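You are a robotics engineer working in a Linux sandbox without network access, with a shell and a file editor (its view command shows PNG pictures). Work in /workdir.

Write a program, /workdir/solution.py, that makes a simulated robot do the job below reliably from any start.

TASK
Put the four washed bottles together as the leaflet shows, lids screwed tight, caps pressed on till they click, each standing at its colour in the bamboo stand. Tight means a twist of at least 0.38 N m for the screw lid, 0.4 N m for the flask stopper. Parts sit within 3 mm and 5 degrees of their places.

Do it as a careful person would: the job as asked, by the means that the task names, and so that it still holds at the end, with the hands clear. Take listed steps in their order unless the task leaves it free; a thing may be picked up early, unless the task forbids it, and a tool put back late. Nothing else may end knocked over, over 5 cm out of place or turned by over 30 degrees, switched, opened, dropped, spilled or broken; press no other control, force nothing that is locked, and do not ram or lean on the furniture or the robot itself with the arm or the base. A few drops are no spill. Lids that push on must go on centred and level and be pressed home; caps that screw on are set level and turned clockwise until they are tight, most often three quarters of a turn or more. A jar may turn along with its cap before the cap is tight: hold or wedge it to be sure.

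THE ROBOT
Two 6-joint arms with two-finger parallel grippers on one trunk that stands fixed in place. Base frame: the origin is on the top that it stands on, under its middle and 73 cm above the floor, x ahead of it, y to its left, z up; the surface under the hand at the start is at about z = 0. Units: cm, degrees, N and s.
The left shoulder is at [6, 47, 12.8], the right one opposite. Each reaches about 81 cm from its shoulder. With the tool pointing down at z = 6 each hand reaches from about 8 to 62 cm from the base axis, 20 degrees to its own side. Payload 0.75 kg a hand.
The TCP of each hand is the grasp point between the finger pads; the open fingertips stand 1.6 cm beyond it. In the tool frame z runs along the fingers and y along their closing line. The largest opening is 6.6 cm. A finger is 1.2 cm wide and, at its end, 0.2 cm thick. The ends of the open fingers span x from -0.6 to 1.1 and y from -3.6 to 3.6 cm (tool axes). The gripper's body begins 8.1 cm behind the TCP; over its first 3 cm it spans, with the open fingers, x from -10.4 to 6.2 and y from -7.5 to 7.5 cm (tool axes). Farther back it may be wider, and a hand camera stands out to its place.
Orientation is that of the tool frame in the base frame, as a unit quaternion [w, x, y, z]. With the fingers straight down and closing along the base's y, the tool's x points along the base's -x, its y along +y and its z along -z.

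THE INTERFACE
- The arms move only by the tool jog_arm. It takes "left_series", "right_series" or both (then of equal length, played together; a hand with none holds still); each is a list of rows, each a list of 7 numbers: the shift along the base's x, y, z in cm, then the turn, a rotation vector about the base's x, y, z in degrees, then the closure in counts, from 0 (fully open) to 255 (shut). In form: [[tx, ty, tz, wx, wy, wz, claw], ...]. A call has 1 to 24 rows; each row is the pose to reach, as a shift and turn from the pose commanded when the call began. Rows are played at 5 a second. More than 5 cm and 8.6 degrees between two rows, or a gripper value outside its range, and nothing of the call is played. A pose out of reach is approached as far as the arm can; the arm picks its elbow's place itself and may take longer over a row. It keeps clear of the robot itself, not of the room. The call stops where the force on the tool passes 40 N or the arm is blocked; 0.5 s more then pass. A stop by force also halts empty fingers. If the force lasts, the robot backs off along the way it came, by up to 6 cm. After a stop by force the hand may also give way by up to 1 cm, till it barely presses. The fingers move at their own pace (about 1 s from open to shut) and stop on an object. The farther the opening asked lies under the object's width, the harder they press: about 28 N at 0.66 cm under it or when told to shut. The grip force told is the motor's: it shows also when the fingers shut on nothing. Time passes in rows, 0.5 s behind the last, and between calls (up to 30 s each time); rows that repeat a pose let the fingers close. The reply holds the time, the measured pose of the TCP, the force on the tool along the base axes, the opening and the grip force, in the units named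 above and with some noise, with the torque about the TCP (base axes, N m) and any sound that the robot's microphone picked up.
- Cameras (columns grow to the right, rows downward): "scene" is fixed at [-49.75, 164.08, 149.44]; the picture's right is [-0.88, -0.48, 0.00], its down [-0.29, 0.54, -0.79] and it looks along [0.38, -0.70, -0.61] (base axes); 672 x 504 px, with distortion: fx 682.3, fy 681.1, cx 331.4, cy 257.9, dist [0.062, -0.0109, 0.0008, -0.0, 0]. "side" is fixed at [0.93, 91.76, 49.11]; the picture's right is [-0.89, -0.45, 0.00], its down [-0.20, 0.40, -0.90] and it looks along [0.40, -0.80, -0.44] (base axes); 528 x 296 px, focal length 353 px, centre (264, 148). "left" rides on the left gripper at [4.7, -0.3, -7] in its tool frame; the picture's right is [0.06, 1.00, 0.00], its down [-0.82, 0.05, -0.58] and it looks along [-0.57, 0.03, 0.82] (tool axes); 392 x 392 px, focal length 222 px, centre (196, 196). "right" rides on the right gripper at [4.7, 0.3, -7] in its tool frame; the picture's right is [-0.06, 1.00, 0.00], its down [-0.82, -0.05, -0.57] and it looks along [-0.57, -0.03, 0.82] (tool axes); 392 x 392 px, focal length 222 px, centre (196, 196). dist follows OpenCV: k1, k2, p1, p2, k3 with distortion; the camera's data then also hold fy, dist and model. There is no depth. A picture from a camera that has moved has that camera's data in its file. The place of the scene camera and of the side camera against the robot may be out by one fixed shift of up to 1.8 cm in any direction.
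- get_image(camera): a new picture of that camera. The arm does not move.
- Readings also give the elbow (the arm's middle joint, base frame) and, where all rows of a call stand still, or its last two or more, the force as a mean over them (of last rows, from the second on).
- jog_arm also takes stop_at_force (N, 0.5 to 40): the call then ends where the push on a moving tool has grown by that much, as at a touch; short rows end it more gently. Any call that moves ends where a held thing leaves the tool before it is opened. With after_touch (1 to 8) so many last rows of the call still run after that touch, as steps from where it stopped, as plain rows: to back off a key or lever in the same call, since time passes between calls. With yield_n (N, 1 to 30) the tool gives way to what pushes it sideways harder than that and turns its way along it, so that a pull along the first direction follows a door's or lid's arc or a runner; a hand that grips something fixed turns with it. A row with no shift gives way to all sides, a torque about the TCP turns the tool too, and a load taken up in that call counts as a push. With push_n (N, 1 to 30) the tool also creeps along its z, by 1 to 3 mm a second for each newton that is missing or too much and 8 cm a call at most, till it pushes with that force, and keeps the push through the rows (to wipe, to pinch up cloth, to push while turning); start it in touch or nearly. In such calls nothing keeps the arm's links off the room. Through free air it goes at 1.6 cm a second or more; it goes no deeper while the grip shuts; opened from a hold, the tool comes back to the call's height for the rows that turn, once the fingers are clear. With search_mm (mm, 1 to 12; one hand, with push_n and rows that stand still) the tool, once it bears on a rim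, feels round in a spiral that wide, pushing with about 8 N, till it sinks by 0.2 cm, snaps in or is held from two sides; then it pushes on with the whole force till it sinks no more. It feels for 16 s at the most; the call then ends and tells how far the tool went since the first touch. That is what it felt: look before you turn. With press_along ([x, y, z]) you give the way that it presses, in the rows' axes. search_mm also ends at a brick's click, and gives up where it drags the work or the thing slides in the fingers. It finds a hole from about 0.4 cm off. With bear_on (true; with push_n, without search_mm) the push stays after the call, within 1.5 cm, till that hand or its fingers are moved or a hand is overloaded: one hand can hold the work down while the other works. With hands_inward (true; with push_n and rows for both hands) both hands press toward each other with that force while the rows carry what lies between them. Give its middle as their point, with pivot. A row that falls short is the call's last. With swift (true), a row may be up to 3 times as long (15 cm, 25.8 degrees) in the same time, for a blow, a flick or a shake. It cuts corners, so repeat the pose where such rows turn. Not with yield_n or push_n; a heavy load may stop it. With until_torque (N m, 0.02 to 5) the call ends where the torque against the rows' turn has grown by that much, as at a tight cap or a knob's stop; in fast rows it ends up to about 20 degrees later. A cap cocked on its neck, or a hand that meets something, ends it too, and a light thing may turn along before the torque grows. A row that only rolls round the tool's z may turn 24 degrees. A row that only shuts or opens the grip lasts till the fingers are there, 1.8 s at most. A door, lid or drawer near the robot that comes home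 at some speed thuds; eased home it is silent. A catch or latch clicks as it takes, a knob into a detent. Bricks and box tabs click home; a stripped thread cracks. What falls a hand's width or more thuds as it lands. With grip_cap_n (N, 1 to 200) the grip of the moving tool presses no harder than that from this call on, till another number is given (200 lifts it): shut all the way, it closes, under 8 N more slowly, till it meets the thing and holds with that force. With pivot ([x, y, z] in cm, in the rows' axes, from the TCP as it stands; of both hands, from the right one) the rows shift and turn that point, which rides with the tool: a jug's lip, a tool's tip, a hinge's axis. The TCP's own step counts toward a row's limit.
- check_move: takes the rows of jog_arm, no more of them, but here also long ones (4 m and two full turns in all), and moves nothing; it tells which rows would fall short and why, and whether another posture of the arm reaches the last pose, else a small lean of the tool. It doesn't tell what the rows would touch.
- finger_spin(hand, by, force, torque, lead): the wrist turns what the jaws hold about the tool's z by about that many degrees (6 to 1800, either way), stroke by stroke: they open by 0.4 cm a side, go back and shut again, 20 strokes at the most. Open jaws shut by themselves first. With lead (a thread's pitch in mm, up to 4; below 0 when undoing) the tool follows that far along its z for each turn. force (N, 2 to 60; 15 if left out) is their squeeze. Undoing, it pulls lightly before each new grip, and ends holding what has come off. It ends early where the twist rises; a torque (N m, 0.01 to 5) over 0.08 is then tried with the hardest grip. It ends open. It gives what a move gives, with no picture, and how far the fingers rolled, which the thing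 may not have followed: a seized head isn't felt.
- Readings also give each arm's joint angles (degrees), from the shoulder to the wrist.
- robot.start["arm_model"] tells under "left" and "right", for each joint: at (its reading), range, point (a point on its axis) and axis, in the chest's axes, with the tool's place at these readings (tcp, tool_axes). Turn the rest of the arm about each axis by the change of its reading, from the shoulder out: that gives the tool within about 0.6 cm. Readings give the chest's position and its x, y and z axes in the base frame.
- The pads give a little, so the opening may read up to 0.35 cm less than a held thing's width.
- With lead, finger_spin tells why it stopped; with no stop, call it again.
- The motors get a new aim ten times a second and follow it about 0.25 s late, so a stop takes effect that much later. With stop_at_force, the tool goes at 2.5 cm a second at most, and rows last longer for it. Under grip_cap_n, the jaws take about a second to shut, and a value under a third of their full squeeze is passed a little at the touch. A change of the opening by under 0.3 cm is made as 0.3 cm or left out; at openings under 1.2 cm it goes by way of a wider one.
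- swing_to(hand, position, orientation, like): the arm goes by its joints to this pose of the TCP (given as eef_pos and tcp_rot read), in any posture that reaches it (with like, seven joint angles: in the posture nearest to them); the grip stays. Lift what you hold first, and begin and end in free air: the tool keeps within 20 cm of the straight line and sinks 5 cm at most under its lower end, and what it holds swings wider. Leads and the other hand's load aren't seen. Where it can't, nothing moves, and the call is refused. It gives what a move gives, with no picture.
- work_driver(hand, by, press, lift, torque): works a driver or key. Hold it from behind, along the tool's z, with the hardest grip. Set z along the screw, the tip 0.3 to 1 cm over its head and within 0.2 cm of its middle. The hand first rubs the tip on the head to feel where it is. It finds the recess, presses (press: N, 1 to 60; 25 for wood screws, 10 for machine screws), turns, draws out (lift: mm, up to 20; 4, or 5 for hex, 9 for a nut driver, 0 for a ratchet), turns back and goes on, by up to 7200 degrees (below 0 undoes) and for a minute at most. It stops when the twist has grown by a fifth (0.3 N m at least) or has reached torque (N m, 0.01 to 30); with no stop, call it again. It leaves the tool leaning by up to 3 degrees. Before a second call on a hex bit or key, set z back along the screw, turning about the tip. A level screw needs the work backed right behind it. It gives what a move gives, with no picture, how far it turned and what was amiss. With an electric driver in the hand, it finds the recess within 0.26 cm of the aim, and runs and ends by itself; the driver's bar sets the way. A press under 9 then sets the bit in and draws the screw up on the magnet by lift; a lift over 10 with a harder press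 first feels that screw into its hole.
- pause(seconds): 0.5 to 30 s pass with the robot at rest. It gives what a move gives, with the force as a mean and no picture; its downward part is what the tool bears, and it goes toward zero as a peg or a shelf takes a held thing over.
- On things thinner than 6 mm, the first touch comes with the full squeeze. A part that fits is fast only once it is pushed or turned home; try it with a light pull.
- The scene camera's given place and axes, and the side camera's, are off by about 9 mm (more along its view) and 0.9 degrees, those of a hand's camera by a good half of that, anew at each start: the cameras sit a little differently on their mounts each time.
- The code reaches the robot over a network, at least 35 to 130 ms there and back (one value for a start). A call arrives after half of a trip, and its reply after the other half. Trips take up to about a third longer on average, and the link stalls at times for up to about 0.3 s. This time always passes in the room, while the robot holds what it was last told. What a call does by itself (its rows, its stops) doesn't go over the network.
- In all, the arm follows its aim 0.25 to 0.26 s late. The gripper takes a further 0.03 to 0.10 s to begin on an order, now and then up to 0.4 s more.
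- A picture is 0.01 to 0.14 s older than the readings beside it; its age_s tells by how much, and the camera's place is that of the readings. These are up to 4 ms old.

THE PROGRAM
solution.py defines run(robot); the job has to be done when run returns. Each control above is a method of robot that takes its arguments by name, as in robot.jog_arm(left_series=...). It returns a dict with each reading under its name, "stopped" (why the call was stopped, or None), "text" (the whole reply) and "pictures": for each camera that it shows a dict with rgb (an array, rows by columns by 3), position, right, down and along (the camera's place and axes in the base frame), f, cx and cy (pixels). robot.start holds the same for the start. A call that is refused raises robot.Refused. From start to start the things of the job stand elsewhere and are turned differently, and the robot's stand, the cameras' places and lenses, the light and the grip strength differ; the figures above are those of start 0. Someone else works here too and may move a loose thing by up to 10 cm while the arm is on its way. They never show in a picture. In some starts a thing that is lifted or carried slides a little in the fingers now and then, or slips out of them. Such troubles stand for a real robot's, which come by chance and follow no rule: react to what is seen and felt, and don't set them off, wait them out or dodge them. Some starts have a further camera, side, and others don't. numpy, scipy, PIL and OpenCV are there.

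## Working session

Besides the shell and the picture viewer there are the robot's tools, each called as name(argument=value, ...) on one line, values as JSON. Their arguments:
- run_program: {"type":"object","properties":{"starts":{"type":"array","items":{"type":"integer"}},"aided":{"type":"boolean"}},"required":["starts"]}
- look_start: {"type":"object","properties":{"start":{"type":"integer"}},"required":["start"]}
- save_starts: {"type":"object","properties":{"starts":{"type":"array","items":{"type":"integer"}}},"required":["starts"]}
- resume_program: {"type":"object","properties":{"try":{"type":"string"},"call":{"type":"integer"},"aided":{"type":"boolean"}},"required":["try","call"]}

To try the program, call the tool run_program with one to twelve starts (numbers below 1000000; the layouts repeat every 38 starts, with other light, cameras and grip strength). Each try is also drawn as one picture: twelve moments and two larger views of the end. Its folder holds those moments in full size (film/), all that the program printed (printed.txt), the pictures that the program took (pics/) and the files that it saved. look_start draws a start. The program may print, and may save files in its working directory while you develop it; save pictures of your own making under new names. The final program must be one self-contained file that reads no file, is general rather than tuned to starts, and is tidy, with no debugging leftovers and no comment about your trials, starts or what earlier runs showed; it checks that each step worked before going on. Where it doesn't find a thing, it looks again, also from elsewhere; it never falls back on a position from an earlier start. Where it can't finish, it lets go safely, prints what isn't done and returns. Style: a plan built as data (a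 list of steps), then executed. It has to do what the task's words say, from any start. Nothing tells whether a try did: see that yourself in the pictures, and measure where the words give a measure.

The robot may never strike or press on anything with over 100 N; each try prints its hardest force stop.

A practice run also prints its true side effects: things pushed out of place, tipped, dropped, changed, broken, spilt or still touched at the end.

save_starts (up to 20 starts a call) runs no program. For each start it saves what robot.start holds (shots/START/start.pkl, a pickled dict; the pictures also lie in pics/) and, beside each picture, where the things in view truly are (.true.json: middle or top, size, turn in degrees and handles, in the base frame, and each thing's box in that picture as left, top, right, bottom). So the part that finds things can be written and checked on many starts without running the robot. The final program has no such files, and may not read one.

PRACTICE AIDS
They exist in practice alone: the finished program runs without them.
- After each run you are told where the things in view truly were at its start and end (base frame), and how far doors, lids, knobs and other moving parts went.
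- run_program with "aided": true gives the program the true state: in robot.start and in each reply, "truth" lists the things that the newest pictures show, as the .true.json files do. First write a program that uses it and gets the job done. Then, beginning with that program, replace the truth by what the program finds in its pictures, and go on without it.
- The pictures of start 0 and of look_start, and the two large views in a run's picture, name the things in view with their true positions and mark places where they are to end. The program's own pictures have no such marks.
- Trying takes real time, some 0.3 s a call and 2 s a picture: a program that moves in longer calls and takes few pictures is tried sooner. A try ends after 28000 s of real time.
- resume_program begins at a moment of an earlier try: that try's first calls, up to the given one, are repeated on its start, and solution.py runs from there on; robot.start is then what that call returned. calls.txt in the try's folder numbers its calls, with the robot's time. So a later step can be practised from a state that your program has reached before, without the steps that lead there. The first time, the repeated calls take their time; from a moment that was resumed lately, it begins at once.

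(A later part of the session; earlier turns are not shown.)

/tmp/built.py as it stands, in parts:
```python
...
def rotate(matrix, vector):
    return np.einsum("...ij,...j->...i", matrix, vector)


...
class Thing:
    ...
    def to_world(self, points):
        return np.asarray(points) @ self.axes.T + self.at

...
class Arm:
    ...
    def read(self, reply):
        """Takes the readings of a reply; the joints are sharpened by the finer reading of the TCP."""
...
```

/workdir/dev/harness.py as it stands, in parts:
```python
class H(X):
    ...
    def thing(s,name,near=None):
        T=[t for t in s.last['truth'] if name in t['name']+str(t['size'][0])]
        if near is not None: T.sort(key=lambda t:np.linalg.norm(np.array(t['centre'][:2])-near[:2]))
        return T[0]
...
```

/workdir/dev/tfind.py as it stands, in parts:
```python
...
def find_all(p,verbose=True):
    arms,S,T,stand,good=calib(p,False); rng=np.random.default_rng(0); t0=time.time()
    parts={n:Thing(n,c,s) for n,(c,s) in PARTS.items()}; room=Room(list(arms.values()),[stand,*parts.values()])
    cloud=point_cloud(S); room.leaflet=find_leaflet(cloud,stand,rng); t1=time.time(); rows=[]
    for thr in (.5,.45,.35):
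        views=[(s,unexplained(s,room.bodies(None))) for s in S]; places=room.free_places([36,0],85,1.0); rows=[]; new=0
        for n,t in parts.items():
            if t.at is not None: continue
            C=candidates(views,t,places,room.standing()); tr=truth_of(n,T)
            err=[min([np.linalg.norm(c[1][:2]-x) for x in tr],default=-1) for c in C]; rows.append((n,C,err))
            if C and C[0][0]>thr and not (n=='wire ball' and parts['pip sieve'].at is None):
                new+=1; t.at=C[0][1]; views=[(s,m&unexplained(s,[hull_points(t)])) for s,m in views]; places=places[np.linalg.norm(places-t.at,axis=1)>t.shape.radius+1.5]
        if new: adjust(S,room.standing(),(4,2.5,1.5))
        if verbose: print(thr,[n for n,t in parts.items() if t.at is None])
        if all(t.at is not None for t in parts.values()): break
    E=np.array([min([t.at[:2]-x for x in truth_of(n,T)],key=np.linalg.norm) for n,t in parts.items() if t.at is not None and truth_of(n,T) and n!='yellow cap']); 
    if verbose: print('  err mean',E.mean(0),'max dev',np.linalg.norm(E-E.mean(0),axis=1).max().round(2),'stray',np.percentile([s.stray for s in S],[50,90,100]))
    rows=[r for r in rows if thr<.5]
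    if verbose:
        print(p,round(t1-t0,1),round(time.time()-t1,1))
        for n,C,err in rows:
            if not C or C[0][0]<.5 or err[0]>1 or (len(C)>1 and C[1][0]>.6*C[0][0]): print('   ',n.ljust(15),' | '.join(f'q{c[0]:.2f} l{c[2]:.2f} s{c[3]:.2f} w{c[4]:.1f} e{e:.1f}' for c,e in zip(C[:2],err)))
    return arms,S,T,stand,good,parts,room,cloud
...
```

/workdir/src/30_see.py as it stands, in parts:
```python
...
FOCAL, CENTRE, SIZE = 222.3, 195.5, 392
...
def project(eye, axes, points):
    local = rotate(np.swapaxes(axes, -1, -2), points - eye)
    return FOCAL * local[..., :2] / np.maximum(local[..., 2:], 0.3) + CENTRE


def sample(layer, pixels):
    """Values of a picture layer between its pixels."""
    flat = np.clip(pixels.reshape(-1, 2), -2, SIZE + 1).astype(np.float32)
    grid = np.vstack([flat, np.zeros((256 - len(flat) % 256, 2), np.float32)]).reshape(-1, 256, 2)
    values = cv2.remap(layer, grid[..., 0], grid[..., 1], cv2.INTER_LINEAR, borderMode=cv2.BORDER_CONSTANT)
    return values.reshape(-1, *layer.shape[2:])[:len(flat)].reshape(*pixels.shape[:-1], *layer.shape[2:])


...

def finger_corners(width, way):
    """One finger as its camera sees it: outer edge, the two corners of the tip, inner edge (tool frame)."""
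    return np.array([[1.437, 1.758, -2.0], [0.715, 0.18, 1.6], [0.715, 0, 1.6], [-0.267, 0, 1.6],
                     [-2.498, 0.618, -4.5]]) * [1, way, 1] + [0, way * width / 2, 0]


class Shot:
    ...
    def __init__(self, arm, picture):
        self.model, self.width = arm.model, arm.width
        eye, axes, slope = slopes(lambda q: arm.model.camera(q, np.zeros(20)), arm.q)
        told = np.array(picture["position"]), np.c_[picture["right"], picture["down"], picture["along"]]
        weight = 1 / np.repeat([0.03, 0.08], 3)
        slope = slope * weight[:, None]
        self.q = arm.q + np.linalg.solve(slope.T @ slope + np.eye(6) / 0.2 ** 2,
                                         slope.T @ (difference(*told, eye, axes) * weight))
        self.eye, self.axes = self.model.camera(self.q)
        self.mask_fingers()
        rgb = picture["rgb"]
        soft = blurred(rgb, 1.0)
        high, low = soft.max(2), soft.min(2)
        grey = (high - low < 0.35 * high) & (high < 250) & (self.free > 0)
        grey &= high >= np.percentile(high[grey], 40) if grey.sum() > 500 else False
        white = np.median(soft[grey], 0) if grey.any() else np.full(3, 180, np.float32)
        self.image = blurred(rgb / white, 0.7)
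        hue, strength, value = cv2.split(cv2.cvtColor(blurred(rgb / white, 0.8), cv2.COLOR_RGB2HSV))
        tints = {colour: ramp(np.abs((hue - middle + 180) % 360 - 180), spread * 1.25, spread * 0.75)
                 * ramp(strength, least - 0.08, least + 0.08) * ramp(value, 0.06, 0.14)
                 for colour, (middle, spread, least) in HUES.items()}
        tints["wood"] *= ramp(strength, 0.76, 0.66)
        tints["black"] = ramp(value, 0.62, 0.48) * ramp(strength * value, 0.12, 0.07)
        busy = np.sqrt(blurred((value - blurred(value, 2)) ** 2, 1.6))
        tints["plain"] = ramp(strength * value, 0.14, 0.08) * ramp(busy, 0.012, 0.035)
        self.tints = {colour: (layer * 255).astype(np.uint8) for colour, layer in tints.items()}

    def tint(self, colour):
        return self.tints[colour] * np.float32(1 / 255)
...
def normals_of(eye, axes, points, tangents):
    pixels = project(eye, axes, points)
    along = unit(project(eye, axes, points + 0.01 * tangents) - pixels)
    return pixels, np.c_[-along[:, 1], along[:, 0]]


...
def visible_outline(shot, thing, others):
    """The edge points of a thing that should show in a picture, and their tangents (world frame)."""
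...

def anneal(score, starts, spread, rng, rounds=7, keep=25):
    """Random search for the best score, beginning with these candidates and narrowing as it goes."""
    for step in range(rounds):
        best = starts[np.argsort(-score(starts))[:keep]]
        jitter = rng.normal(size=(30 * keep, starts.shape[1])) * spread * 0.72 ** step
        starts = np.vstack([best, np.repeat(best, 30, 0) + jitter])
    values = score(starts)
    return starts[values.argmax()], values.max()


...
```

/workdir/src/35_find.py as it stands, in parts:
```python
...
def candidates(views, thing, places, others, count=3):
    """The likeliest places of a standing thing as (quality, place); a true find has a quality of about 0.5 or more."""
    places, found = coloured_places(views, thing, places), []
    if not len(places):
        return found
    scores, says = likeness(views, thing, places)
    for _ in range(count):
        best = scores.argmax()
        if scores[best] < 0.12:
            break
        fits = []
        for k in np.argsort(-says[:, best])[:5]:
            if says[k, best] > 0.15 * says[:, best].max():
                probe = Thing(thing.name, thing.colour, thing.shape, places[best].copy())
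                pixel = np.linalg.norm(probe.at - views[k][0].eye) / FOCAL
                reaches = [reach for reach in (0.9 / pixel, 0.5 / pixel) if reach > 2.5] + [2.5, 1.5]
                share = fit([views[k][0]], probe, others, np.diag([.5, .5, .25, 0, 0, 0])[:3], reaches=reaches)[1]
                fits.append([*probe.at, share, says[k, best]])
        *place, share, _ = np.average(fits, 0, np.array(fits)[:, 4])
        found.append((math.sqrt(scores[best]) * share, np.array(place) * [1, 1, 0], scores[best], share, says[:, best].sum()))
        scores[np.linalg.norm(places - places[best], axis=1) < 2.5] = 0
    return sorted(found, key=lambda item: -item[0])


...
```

View /workdir/view/a.png

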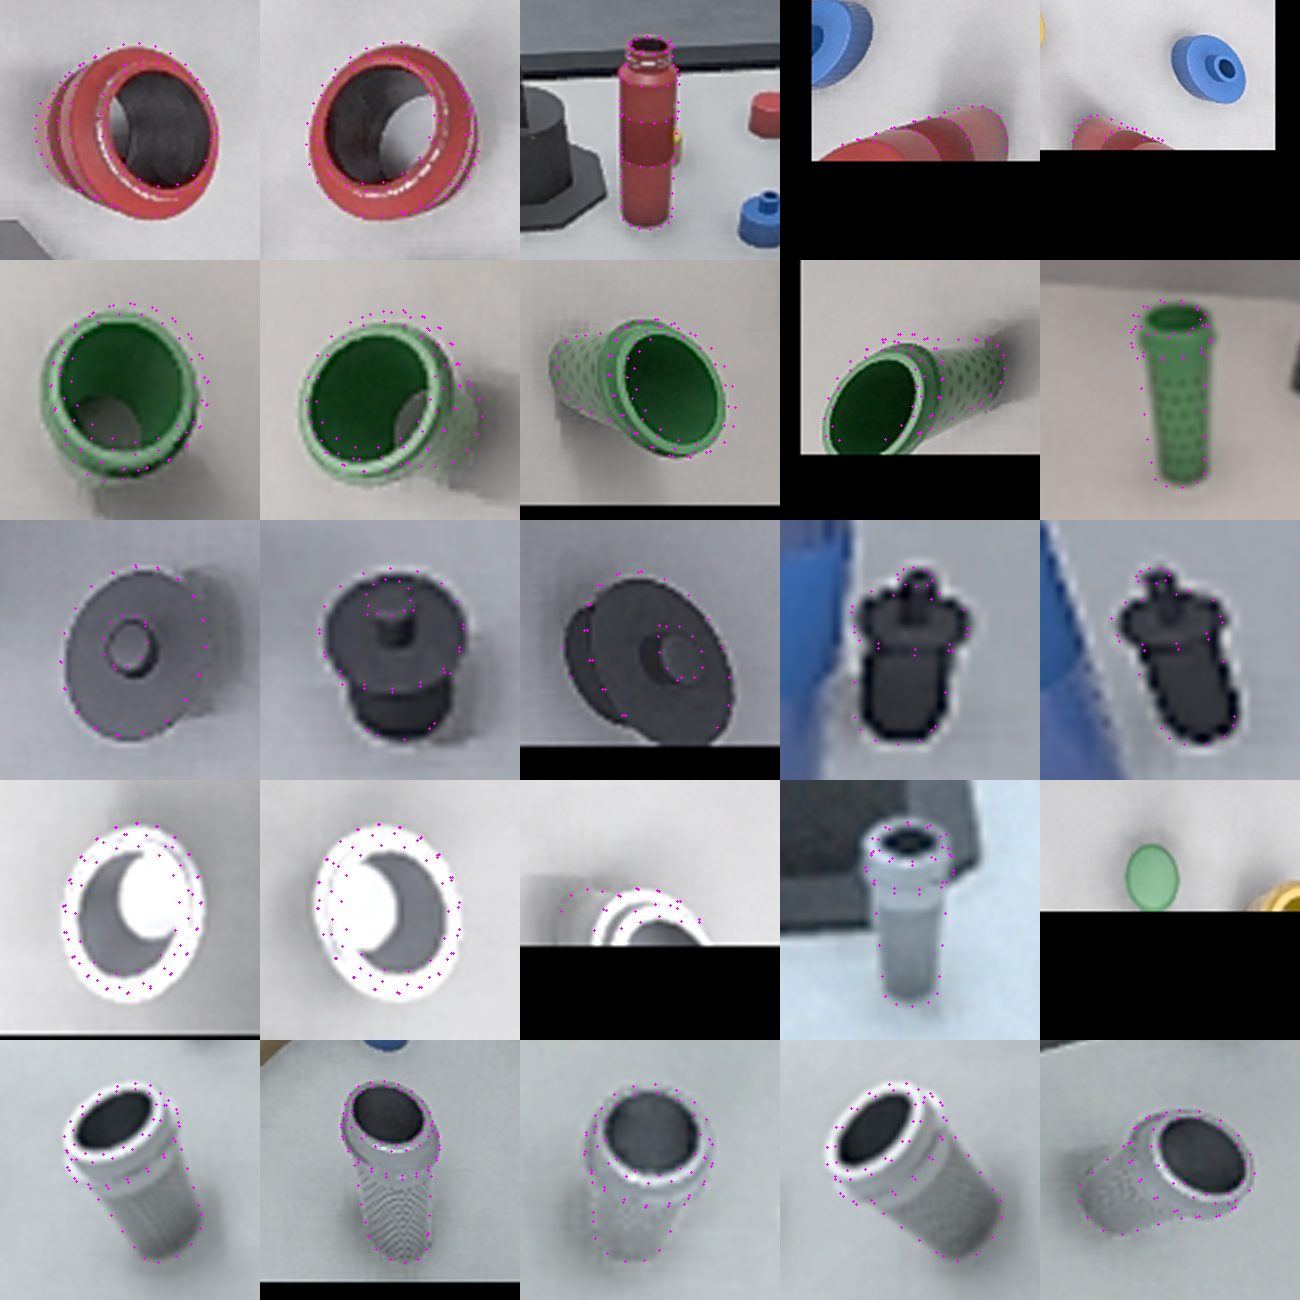

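```bash
cd /workdir; python3 - <<'E'
s=open('src/30_see.py').read()
s=s.replace('''        self.tints = {colour: (layer * 255).astype(np.uint8) for colour, layer in tints.items()}
''','''        self.tints = {colour: (layer * 255).astype(np.uint8) for colour, layer in tints.items()}
        self.ridges = ridges(self.image)
''')
s=s.replace('''def finger_corners(width, way):''','''def ridges(image):
    """For each pixel on an edge, the doubled angle of its normal as a vector up to 1 long."""
    right, down = (cv2.Sobel(image, cv2.CV_32F, *way, scale=0.25) for way in ((1, 0), (0, 1)))
    xx, xy, yy = (right * right).sum(2), (right * down).sum(2), (down * down).sum(2)
    power = xx + yy + 1e-9
    weight = power / cv2.dilate(power, np.ones((3, 3), np.uint8)) / (power + 0.06 ** 2)
    return np.dstack([(xx - yy) * weight, 2 * xy * weight])


def finger_corners(width, way):''')
s=s.replace('''def anneal(''','''def lock(shot, thing, others, span):
    """Shifts a thing on its level, by up to span, to where its outline lies best on edges. Returns how well (up to 1)."""
    step = np.linalg.norm(thing.to_world([0, 0, thing.shape.height]) - shot.eye) / FOCAL
    for span, step in ((span, max(step, span / 16)), (1.2 * max(step, span / 16), step / 2)):
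        points, tangents = visible_outline(shot, thing, others)
        if len(points) < 8:
            return 0.0
        points, tangents = points[::len(points) // 120 + 1], tangents[::len(points) // 120 + 1]
        x, y = normals_of(shot.eye, shot.axes, points, tangents)[1].T
        steps = np.arange(-round(span / step), round(span / step) + 1) * step
        shifts = np.stack(np.meshgrid(steps, steps, [0.0]), -1).reshape(-1, 3)
        pixels = shot.pixels(points + shifts[:, None])
        matches = ((sample(shot.ridges, pixels) * np.c_[x * x - y * y, 2 * x * y]).sum(2) * sample(shot.free, pixels)).mean(1)
        best = (matches - 0.04 * (shifts ** 2).sum(1) / span ** 2).argmax()
        thing.at = thing.at + shifts[best]
    return float(matches[best])


def anneal(''')
s=s.replace('''    local = rotate(np.swapaxes(axes, -1, -2), points - eye)
''','''    local = (points - eye) @ axes
''')
open('src/30_see.py','w').write(s)
s=open('src/35_find.py').read()
a=s.index("                pixel = np.linalg.norm(probe.at"); b=s.index("        *place, share")
s=s[:a]+'''                match = lock(views[k][0], probe, others, 1.5)
                fits.append([*probe.at, match, says[k, best]])
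'''+s[b:]
open('src/35_find.py','w').write(s)
s=open('dev/tfind.py').read()
s=s.replace("for thr in (.5,.45,.35):","ALL=[]\n    for thr in (.4,.35,.3):").replace("rows.append((n,C,err))","rows.append((n,C,err)); ALL.append((n,C,err))").replace("rows=[r for r in rows if thr<.5]","rows=ALL").replace("C[0][0]<.5 or err[0]>1 or","C[0][0]<.42 or (err[0]>1.3 and 'cap' not in n) or").replace("if verbose: print(thr,","if verbose and any(t.at is None for t in parts.values()): print(thr,")
open('dev/tfind.py','w').write(s)
E
cd dev; time python3 tfind.py
```

```text
0.4 ['infuser bottle', 'filter bottle', 'tea basket']
  err mean [-0.43 -0.13] max dev 0.17 stray [ 0.99  1.58  1.78]
/workdir/runs/015_start0 1.0 4.1
    infuser bottle  q0.39 l0.63 s0.49 w1.4 e0.4 | q0.10 l0.45 s0.15 w1.1 e66.2
    filter bottle   q0.35 l0.56 s0.47 w0.7 e0.5 | q0.26 l0.50 s0.37 w0.7 e0.1
    tea basket      q0.38 l0.70 s0.45 w1.6 e0.5 | q0.13 l0.54 s0.17 w9.9 e45.2
    infuser bottle  q0.38 l0.62 s0.49 w1.4 e0.3 | q0.08 l0.18 s0.18 w1.6 e1.9
    filter bottle   q0.37 l0.57 s0.48 w0.7 e0.4 | q0.31 l0.51 s0.43 w0.7 e0.2
    tea basket      q0.41 l0.80 s0.46 w1.5 e0.5 | q0.08 l0.45 s0.12 w1.9 e91.9
0.4 ['filter bottle', 'tea basket']
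  err mean [ 0.42 -0.11] max dev 0.42 stray [ 0.71  1.12  1.40]
/workdir/runs/016_start1 0.9 4.1
    infuser bottle  q0.41 l0.75 s0.47 w2.3 e0.8 | q0.15 l0.40 s0.23 w1.7 e2.1
    filter bottle   q0.36 l0.59 s0.46 w0.8 e0.8 | q0.30 l0.54 s0.41 w0.8 e0.4
    filter holder   q0.53 l0.80 s0.59 w2.9 e0.7 | q0.35 l0.67 s0.43 w1.5 e18.1
    tea basket      q0.40 l0.77 s0.45 w4.9 e0.5 | q0.16 l0.68 s0.20 w4.1 e14.1
    filter bottle   q0.36 l0.61 s0.46 w0.9 e0.7 | q0.22 l0.38 s0.37 w1.3 e1.0
    tea basket      q0.40 l0.77 s0.46 w4.8 e0.4 | q0.09 l0.70 s0.11 w0.6 e75.4
0.4 ['mixer bottle', 'infuser bottle', 'filter bottle', 'tea basket']
0.35 ['infuser bottle']
0.3 ['infuser bottle']
  err mean [-0.11 -0.11] max dev 0.15 stray [ 0.70  1.02  1.23]
/workdir/runs/015_start2 0.9 4.2
    tea flask       q0.40 l0.49 s0.57 w2.0 e0.3 | q0.07 l0.22 s0.16 w1.9 e1.0
    mixer bottle    q0.38 l0.67 s0.47 w2.0 e0.1 | q0.10 l0.47 s0.15 w1.1 e70.8
    infuser bottle  q0.29 l0.62 s0.36 w0.5 e0.1 | q0.11 l0.58 s0.15 w0.4 e2.1
    filter bottle   q0.33 l0.47 s0.49 w3.2 e0.1 | q0.15 l0.41 s0.23 w1.9 e77.2
    fruit basket    q0.42 l0.77 s0.48 w1.5 e0.1 | q0.16 l0.71 s0.19 w0.6 e63.2
    filter holder   q0.42 l0.80 s0.47 w1.6 e0.1 | q0.35 l0.67 s0.42 w2.3 e38.1
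    tea basket      q0.38 l0.64 s0.48 w3.2 e0.2 | q0.10 l0.63 s0.13 w0.4 e61.1
    mixer bottle    q0.39 l0.66 s0.48 w1.9 e0.2 | q0.13 l0.29 s0.25 w2.5 e0.9
    infuser bottle  q0.28 l0.65 s0.35 w0.4 e0.1 | q0.12 l0.47 s0.18 w0.3 e2.2
    filter bottle   q0.35 l0.45 s0.53 w2.0 e0.1 | q0.09 l0.20 s0.19 w1.8 e1.5
    tea basket      q0.37 l0.63 s0.47 w3.2 e0.2 | q0.10 l0.64 s0.13 w0.4 e61.2
    infuser bottle  q0.28 l0.63 s0.35 w0.4 e0.1 | q0.12 l0.47 s0.17 w0.3 e2.3
0.4 ['infuser bottle', 'tea basket', 'wire ball']
  err mean [-0.29 -0.12] max dev 0.5 stray [ 0.73  1.07  1.17]
/workdir/runs/016_start3 0.9 4.0
    mixer bottle    q0.41 l0.80 s0.46 w3.0 e0.3 | q0.09 l0.26 s0.17 w3.1 e2.1
    infuser bottle  q0.39 l0.78 s0.44 w1.6 e0.3 | q0.27 l0.45 s0.40 w1.7 e0.4
    filter bottle   q0.40 l0.61 s0.52 w1.9 e0.3 | q0.19 l0.35 s0.32 w2.3 e1.3
    filter holder   q0.44 l0.79 s0.49 w2.0 e0.5 | q0.27 l0.64 s0.34 w2.5 e25.4
    blue lid        q0.63 l0.96 s0.64 w4.4 e0.4 | q0.47 l0.56 s0.63 w4.6 e0.5
    tea basket      q0.40 l0.81 s0.44 w3.0 e0.4 | q0.34 l0.70 s0.41 w1.9 e25.1
    wire ball       q0.38 l0.86 s0.41 w4.0 e0.8 | q0.19 l0.59 s0.24 w0.5 e65.1
    infuser bottle  q0.39 l0.77 s0.44 w1.3 e0.2 | q0.08 l0.39 s0.13 w0.5 e6.1
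    tea basket      q0.40 l0.83 s0.44 w2.9 e0.3 | q0.12 l0.67 s0.15 w3.4 e27.9
    wire ball       q0.38 l0.85 s0.41 w4.1 e0.8 | q0.19 l0.59 s0.24 w0.5 e65.2
0.4 ['filter bottle', 'tea basket']
0.35 ['filter bottle']
  err mean [ 0.37  0.22] max dev 0.15 stray [ 0.78  1.20  1.26]
/workdir/runs/016_start4 0.9 5.1
    infuser bottle  q0.41 l0.70 s0.49 w1.3 e0.4 | q0.07 l0.35 s0.11 w1.9 e67.2
    filter bottle   q0.32 l0.41 s0.49 w1.9 e0.5 | q0.07 l0.44 s0.11 w2.7 e67.8
    filter holder   q0.47 l0.75 s0.54 w2.8 e0.4 | q0.36 l0.76 s0.41 w3.0 e34.7
    tea basket      q0.39 l0.60 s0.50 w2.5 e0.4 | q0.12 l0.61 s0.16 w5.7 e19.5
    filter bottle   q0.31 l0.38 s0.51 w1.8 e0.5 | q0.16 l0.22 s0.34 w1.6 e0.4
    tea basket      q0.39 l0.59 s0.51 w2.5 e0.5 | q0.24 l0.41 s0.38 w0.2 e90.6
    filter bottle   q0.31 l0.38 s0.51 w1.8 e0.5 | q0.22 l0.22 s0.46 w1.6 e0.4
0.4 ['infuser bottle', 'filter bottle', 'tea basket']
  err mean [ 0.18  0.11] max dev 0.3 stray [ 0.75  1.07  1.23]
/workdir/runs/016_start5 1.0 4.5
    infuser bottle  q0.40 l0.68 s0.48 w2.4 e0.3 | q0.19 l0.43 s0.28 w2.6 e0.7
    filter bottle   q0.36 l0.62 s0.46 w1.0 e0.5 | q0.32 l0.47 s0.46 w0.9 e0.5
    filter holder   q0.49 l0.82 s0.54 w2.5 e0.1 | q0.36 l0.70 s0.44 w2.7 e26.0
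    red cup         q0.54 l0.88 s0.58 w1.3 e-1.0 | q0.37 l0.41 s0.58 w1.6 e-1.0
    tea basket      q0.27 l0.52 s0.38 w2.6 e0.4 | q0.11 l0.66 s0.14 w5.2 e21.5
    infuser bottle  q0.40 l0.69 s0.48 w2.4 e0.3 | q0.16 l0.32 s0.29 w2.1 e0.7
    filter bottle   q0.36 l0.62 s0.46 w1.0 e0.5 | q0.31 l0.47 s0.46 w0.9 e0.6
    tea basket      q0.40 l0.78 s0.45 w1.9 e0.3 | q0.09 l0.48 s0.13 w0.1 e60.5
0.4 ['filter bottle', 'tea basket']
0.35 ['tea basket']
  err mean [-0.09  0.13] max dev 0.36 stray [ 0.98  1.48  1.63]
/workdir/runs/016_start6 0.9 5.4
    mixer bottle    q0.42 l0.77 s0.48 w2.5 e0.2 | q0.19 l0.63 s0.24 w2.9 e69.6
    infuser bottle  q0.41 l0.68 s0.50 w3.2 e0.4 | q0.25 l0.31 s0.44 w3.2 e0.6
    filter bottle   q0.37 l0.61 s0.48 w1.3 e0.3 | q0.13 l0.52 s0.18 w1.6 e74.4
    filter holder   q0.52 l0.86 s0.56 w2.6 e0.4 | q0.40 l0.83 s0.44 w1.9 e14.0
    green lid       q0.55 l0.91 s0.58 w3.4 e0.1 | q0.37 l0.43 s0.56 w3.3 e0.1
    tea basket      q0.33 l0.58 s0.43 w1.0 e0.4 | q0.19 l0.76 s0.22 w2.1 e54.8
    filter bottle   q0.37 l0.58 s0.49 w1.0 e0.3 | q0.12 l0.25 s0.24 w0.9 e1.6
    tea basket      q0.32 l0.58 s0.43 w1.0 e0.4 | q0.08 l0.51 s0.11 w1.6 e90.6
    tea basket      q0.32 l0.58 s0.43 w0.9 e0.4 | q0.10 l0.49 s0.14 w1.6 e90.6
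0.4 ['tea flask', 'filter bottle']
  err mean [ 0.26  0.07] max dev 0.35 stray [ 1.32  1.93  2.08]
/workdir/runs/016_start7 0.9 3.8
    tea flask       q0.37 l0.63 s0.46 w1.2 e0.2 | q0.14 l0.48 s0.20 w0.2 e6.5
    infuser bottle  q0.41 l0.77 s0.47 w1.9 e0.3 | q0.12 l0.52 s0.16 w1.9 e76.4
    filter bottle   q0.37 l0.56 s0.49 w1.6 e0.5 | q0.13 l0.42 s0.20 w1.3 e2.0
    filter holder   q0.43 l0.73 s0.50 w0.9 e0.3 | q0.35 l0.74 s0.41 w2.6 e39.7
    tea flask       q0.42 l0.75 s0.48 w0.3 e0.2 | q0.16 l0.55 s0.22 w0.2 e2.5
    filter bottle   q0.36 l0.55 s0.49 w1.6 e0.5 | q0.13 l0.41 s0.21 w1.3 e2.0
0.4 ['infuser bottle', 'filter bottle', 'filter holder', 'tea basket']
  err mean [ 0.63 -0.31] max dev 0.41 stray [ 0.83  1.27  1.71]
/workdir/runs/016_start8 0.9 3.9
    infuser bottle  q0.39 l0.64 s0.49 w2.7 e1.0 | q0.08 l0.33 s0.14 w2.4 e1.3
    filter bottle   q0.39 l0.63 s0.48 w1.2 e0.9 | q0.12 l0.38 s0.19 w1.2 e0.7
    filter holder   q0.35 l0.76 s0.41 w1.6 e42.8 | q0.35 l0.70 s0.42 w1.3 e0.8
    tea basket      q0.37 l0.69 s0.45 w1.2 e0.9 | q0.25 l0.81 s0.28 w2.8 e42.7
    infuser bottle  q0.40 l0.64 s0.49 w2.8 e0.9 | q0.10 l0.33 s0.18 w2.4 e1.3
    filter bottle   q0.39 l0.64 s0.49 w1.2 e0.8 | q0.14 l0.36 s0.24 w1.2 e2.4
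    filter holder   q0.42 l0.82 s0.46 w1.0 e0.9 | q0.15 l0.57 s0.20 w0.9 e2.8
    tea basket      q0.37 l0.68 s0.45 w1.2 e0.9 | q0.10 l0.58 s0.13 w0.2 e67.1
0.4 ['infuser bottle', 'filter bottle', 'filter holder', 'tea basket']
0.35 ['filter bottle']
  err mean [ 0.52 -0.32] max dev 0.45 stray [ 0.65  1.01  1.23]
/workdir/runs/016_start9 1.1 5.3
    infuser bottle  q0.38 l0.64 s0.47 w1.6 e1.0 | q0.14 l0.33 s0.25 w2.1 e0.7
    filter bottle   q0.35 l0.65 s0.43 w0.8 e0.8 | q0.29 l0.42 s0.45 w1.0 e0.9
    filter holder   q0.40 l0.86 s0.43 w1.0 e0.7 | q0.34 l0.72 s0.40 w2.0 e44.1
    blue lid        q0.64 l0.98 s0.64 w4.1 e0.8 | q0.46 l0.57 s0.60 w4.0 e0.7
    tea basket      q0.40 l0.72 s0.47 w5.2 e0.6 | q0.22 l0.77 s0.25 w2.5 e8.6
    infuser bottle  q0.38 l0.64 s0.48 w1.9 e0.9 | q0.29 l0.42 s0.45 w1.3 e1.0
    filter bottle   q0.35 l0.64 s0.44 w0.7 e0.7 | q0.29 l0.41 s0.45 w0.9 e0.8
    filter holder   q0.40 l0.87 s0.43 w1.0 e0.8 | q0.13 l0.61 s0.17 w3.1 e54.9
    tea basket      q0.39 l0.71 s0.47 w4.8 e0.6 | q0.09 l0.57 s0.12 w0.2 e26.6
    filter bottle   q0.35 l0.64 s0.44 w0.7 e0.8 | q0.29 l0.41 s0.45 w0.9 e0.8
0.4 ['mixer bottle', 'filter bottle', 'filter holder', 'tea basket']
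  err mean [-0.27  0.15] max dev 0.14 stray [ 0.82  1.11  1.18]
/workdir/runs/016_start10 0.8 4.0
    mixer bottle    q0.37 l0.78 s0.42 w1.5 e0.2 | q0.08 l0.38 s0.13 w1.1 e2.5
    filter bottle   q0.38 l0.68 s0.46 w1.4 e0.1 | q0.33 l0.55 s0.45 w1.3 e0.2
    filter holder   q0.39 l0.78 s0.44 w2.9 e23.1 | q0.39 l0.62 s0.49 w1.7 e0.3
    tea basket      q0.34 l0.64 s0.43 w5.7 e0.2 | q0.14 l0.74 s0.16 w2.9 e12.9
    mixer bottle    q0.36 l0.77 s0.41 w1.5 e0.2 | q0.20 l0.35 s0.33 w1.4 e0.4
    filter bottle   q0.38 l0.70 s0.46 w0.7 e0.2 | q0.32 l0.50 s0.46 w0.8 e0.3
    tea basket      q0.35 l0.64 s0.44 w5.0 e0.3 | q0.08 l0.44 s0.12 w0.6 e61.3
0.4 ['filter bottle', 'tea basket']
0.35 ['filter bottle']
  err mean [ 0.12  0.54] max dev 0.43 stray [ 0.68  1.23  1.58]
/workdir/runs/016_start11 0.8 5.1
    filter bottle   q0.35 l0.57 s0.46 w1.5 e0.8 | q0.30 l0.43 s0.46 w1.5 e0.8
    filter holder   q0.46 l0.70 s0.55 w1.4 e0.8 | q0.39 l0.75 s0.45 w1.6 e25.7
    tea basket      q0.38 l0.72 s0.45 w3.0 e0.6 | q0.18 l0.72 s0.21 w5.2 e20.3
    filter bottle   q0.35 l0.57 s0.46 w1.5 e0.7 | q0.21 l0.38 s0.33 w1.5 e0.7
    tea basket      q0.38 l0.71 s0.45 w3.0 e0.5 | q0.11 l0.55 s0.15 w0.5 e96.3
    filter bottle   q0.35 l0.57 s0.46 w1.5 e0.8 | q0.30 l0.43 s0.46 w1.5 e0.7
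0.4 ['tea flask', 'infuser bottle', 'filter bottle', 'tea basket']
  err mean [-0.17 -0.01] max dev 0.15 stray [ 0.97  1.32  1.67]
/workdir/runs/016_start12 0.9 3.9
    tea flask       q0.38 l0.68 s0.46 w1.3 e0.1 | q0.13 l0.53 s0.17 w1.1 e3.2
    infuser bottle  q0.37 l0.67 s0.46 w2.1 e0.1 | q0.08 l0.33 s0.13 w2.0 e68.7
    filter bottle   q0.36 l0.55 s0.49 w2.3 e0.1 | q0.09 l0.38 s0.14 w1.4 e81.0
    filter holder   q0.46 l0.82 s0.51 w1.1 e0.2 | q0.40 l0.76 s0.46 w1.8 e44.9
    tea basket      q0.39 l0.67 s0.48 w2.1 e0.1 | q0.22 l0.76 s0.25 w2.7 e20.4
    wire ball       q0.48 l0.90 s0.51 w2.8 e0.1 | q0.30 l0.63 s0.38 w2.3 e21.6
    tea flask       q0.40 l0.71 s0.48 w1.3 e0.1 | q0.12 l0.53 s0.17 w1.1 e3.1
    infuser bottle  q0.37 l0.71 s0.45 w1.3 e0.2 | q0.23 l0.35 s0.40 w1.7 e0.2
    filter bottle   q0.37 l0.55 s0.50 w2.3 e0.1 | q0.09 l0.30 s0.16 w2.4 e1.1
    tea basket      q0.37 l0.67 s0.46 w2.1 e0.2 | q0.18 l0.39 s0.30 w0.2 e44.3
0.4 ['infuser bottle', 'filter bottle', 'tea basket']
  err mean [ 0.76  0.24] max dev 0.24 stray [ 0.65  1.12  1.75]
/workdir/runs/016_start13 0.9 3.9
    mixer bottle    q0.40 l0.82 s0.44 w1.7 e1.0 | q0.14 l0.37 s0.23 w1.7 e2.7
    infuser bottle  q0.37 l0.63 s0.47 w2.3 e0.8 | q0.08 l0.28 s0.16 w2.1 e2.0
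    filter bottle   q0.40 l0.57 s0.53 w0.4 e1.0 | q0.05 l0.34 s0.08 w0.9 e80.3
    tea basket      q0.39 l0.71 s0.47 w2.1 e0.8 | q0.17 l0.63 s0.21 w0.4 e64.0
    infuser bottle  q0.40 l0.62 s0.50 w2.2 e0.8 | q0.08 l0.28 s0.15 w2.1 e2.1
    filter bottle   q0.40 l0.57 s0.53 w0.4 e1.0 | q0.27 l0.32 s0.48 w0.5 e1.0
    tea basket      q0.39 l0.70 s0.47 w2.0 e0.7 | q0.16 l0.51 s0.23 w0.4 e64.0
real	1m55.799s
user	2m2.611s
sys	0m1.474s
```

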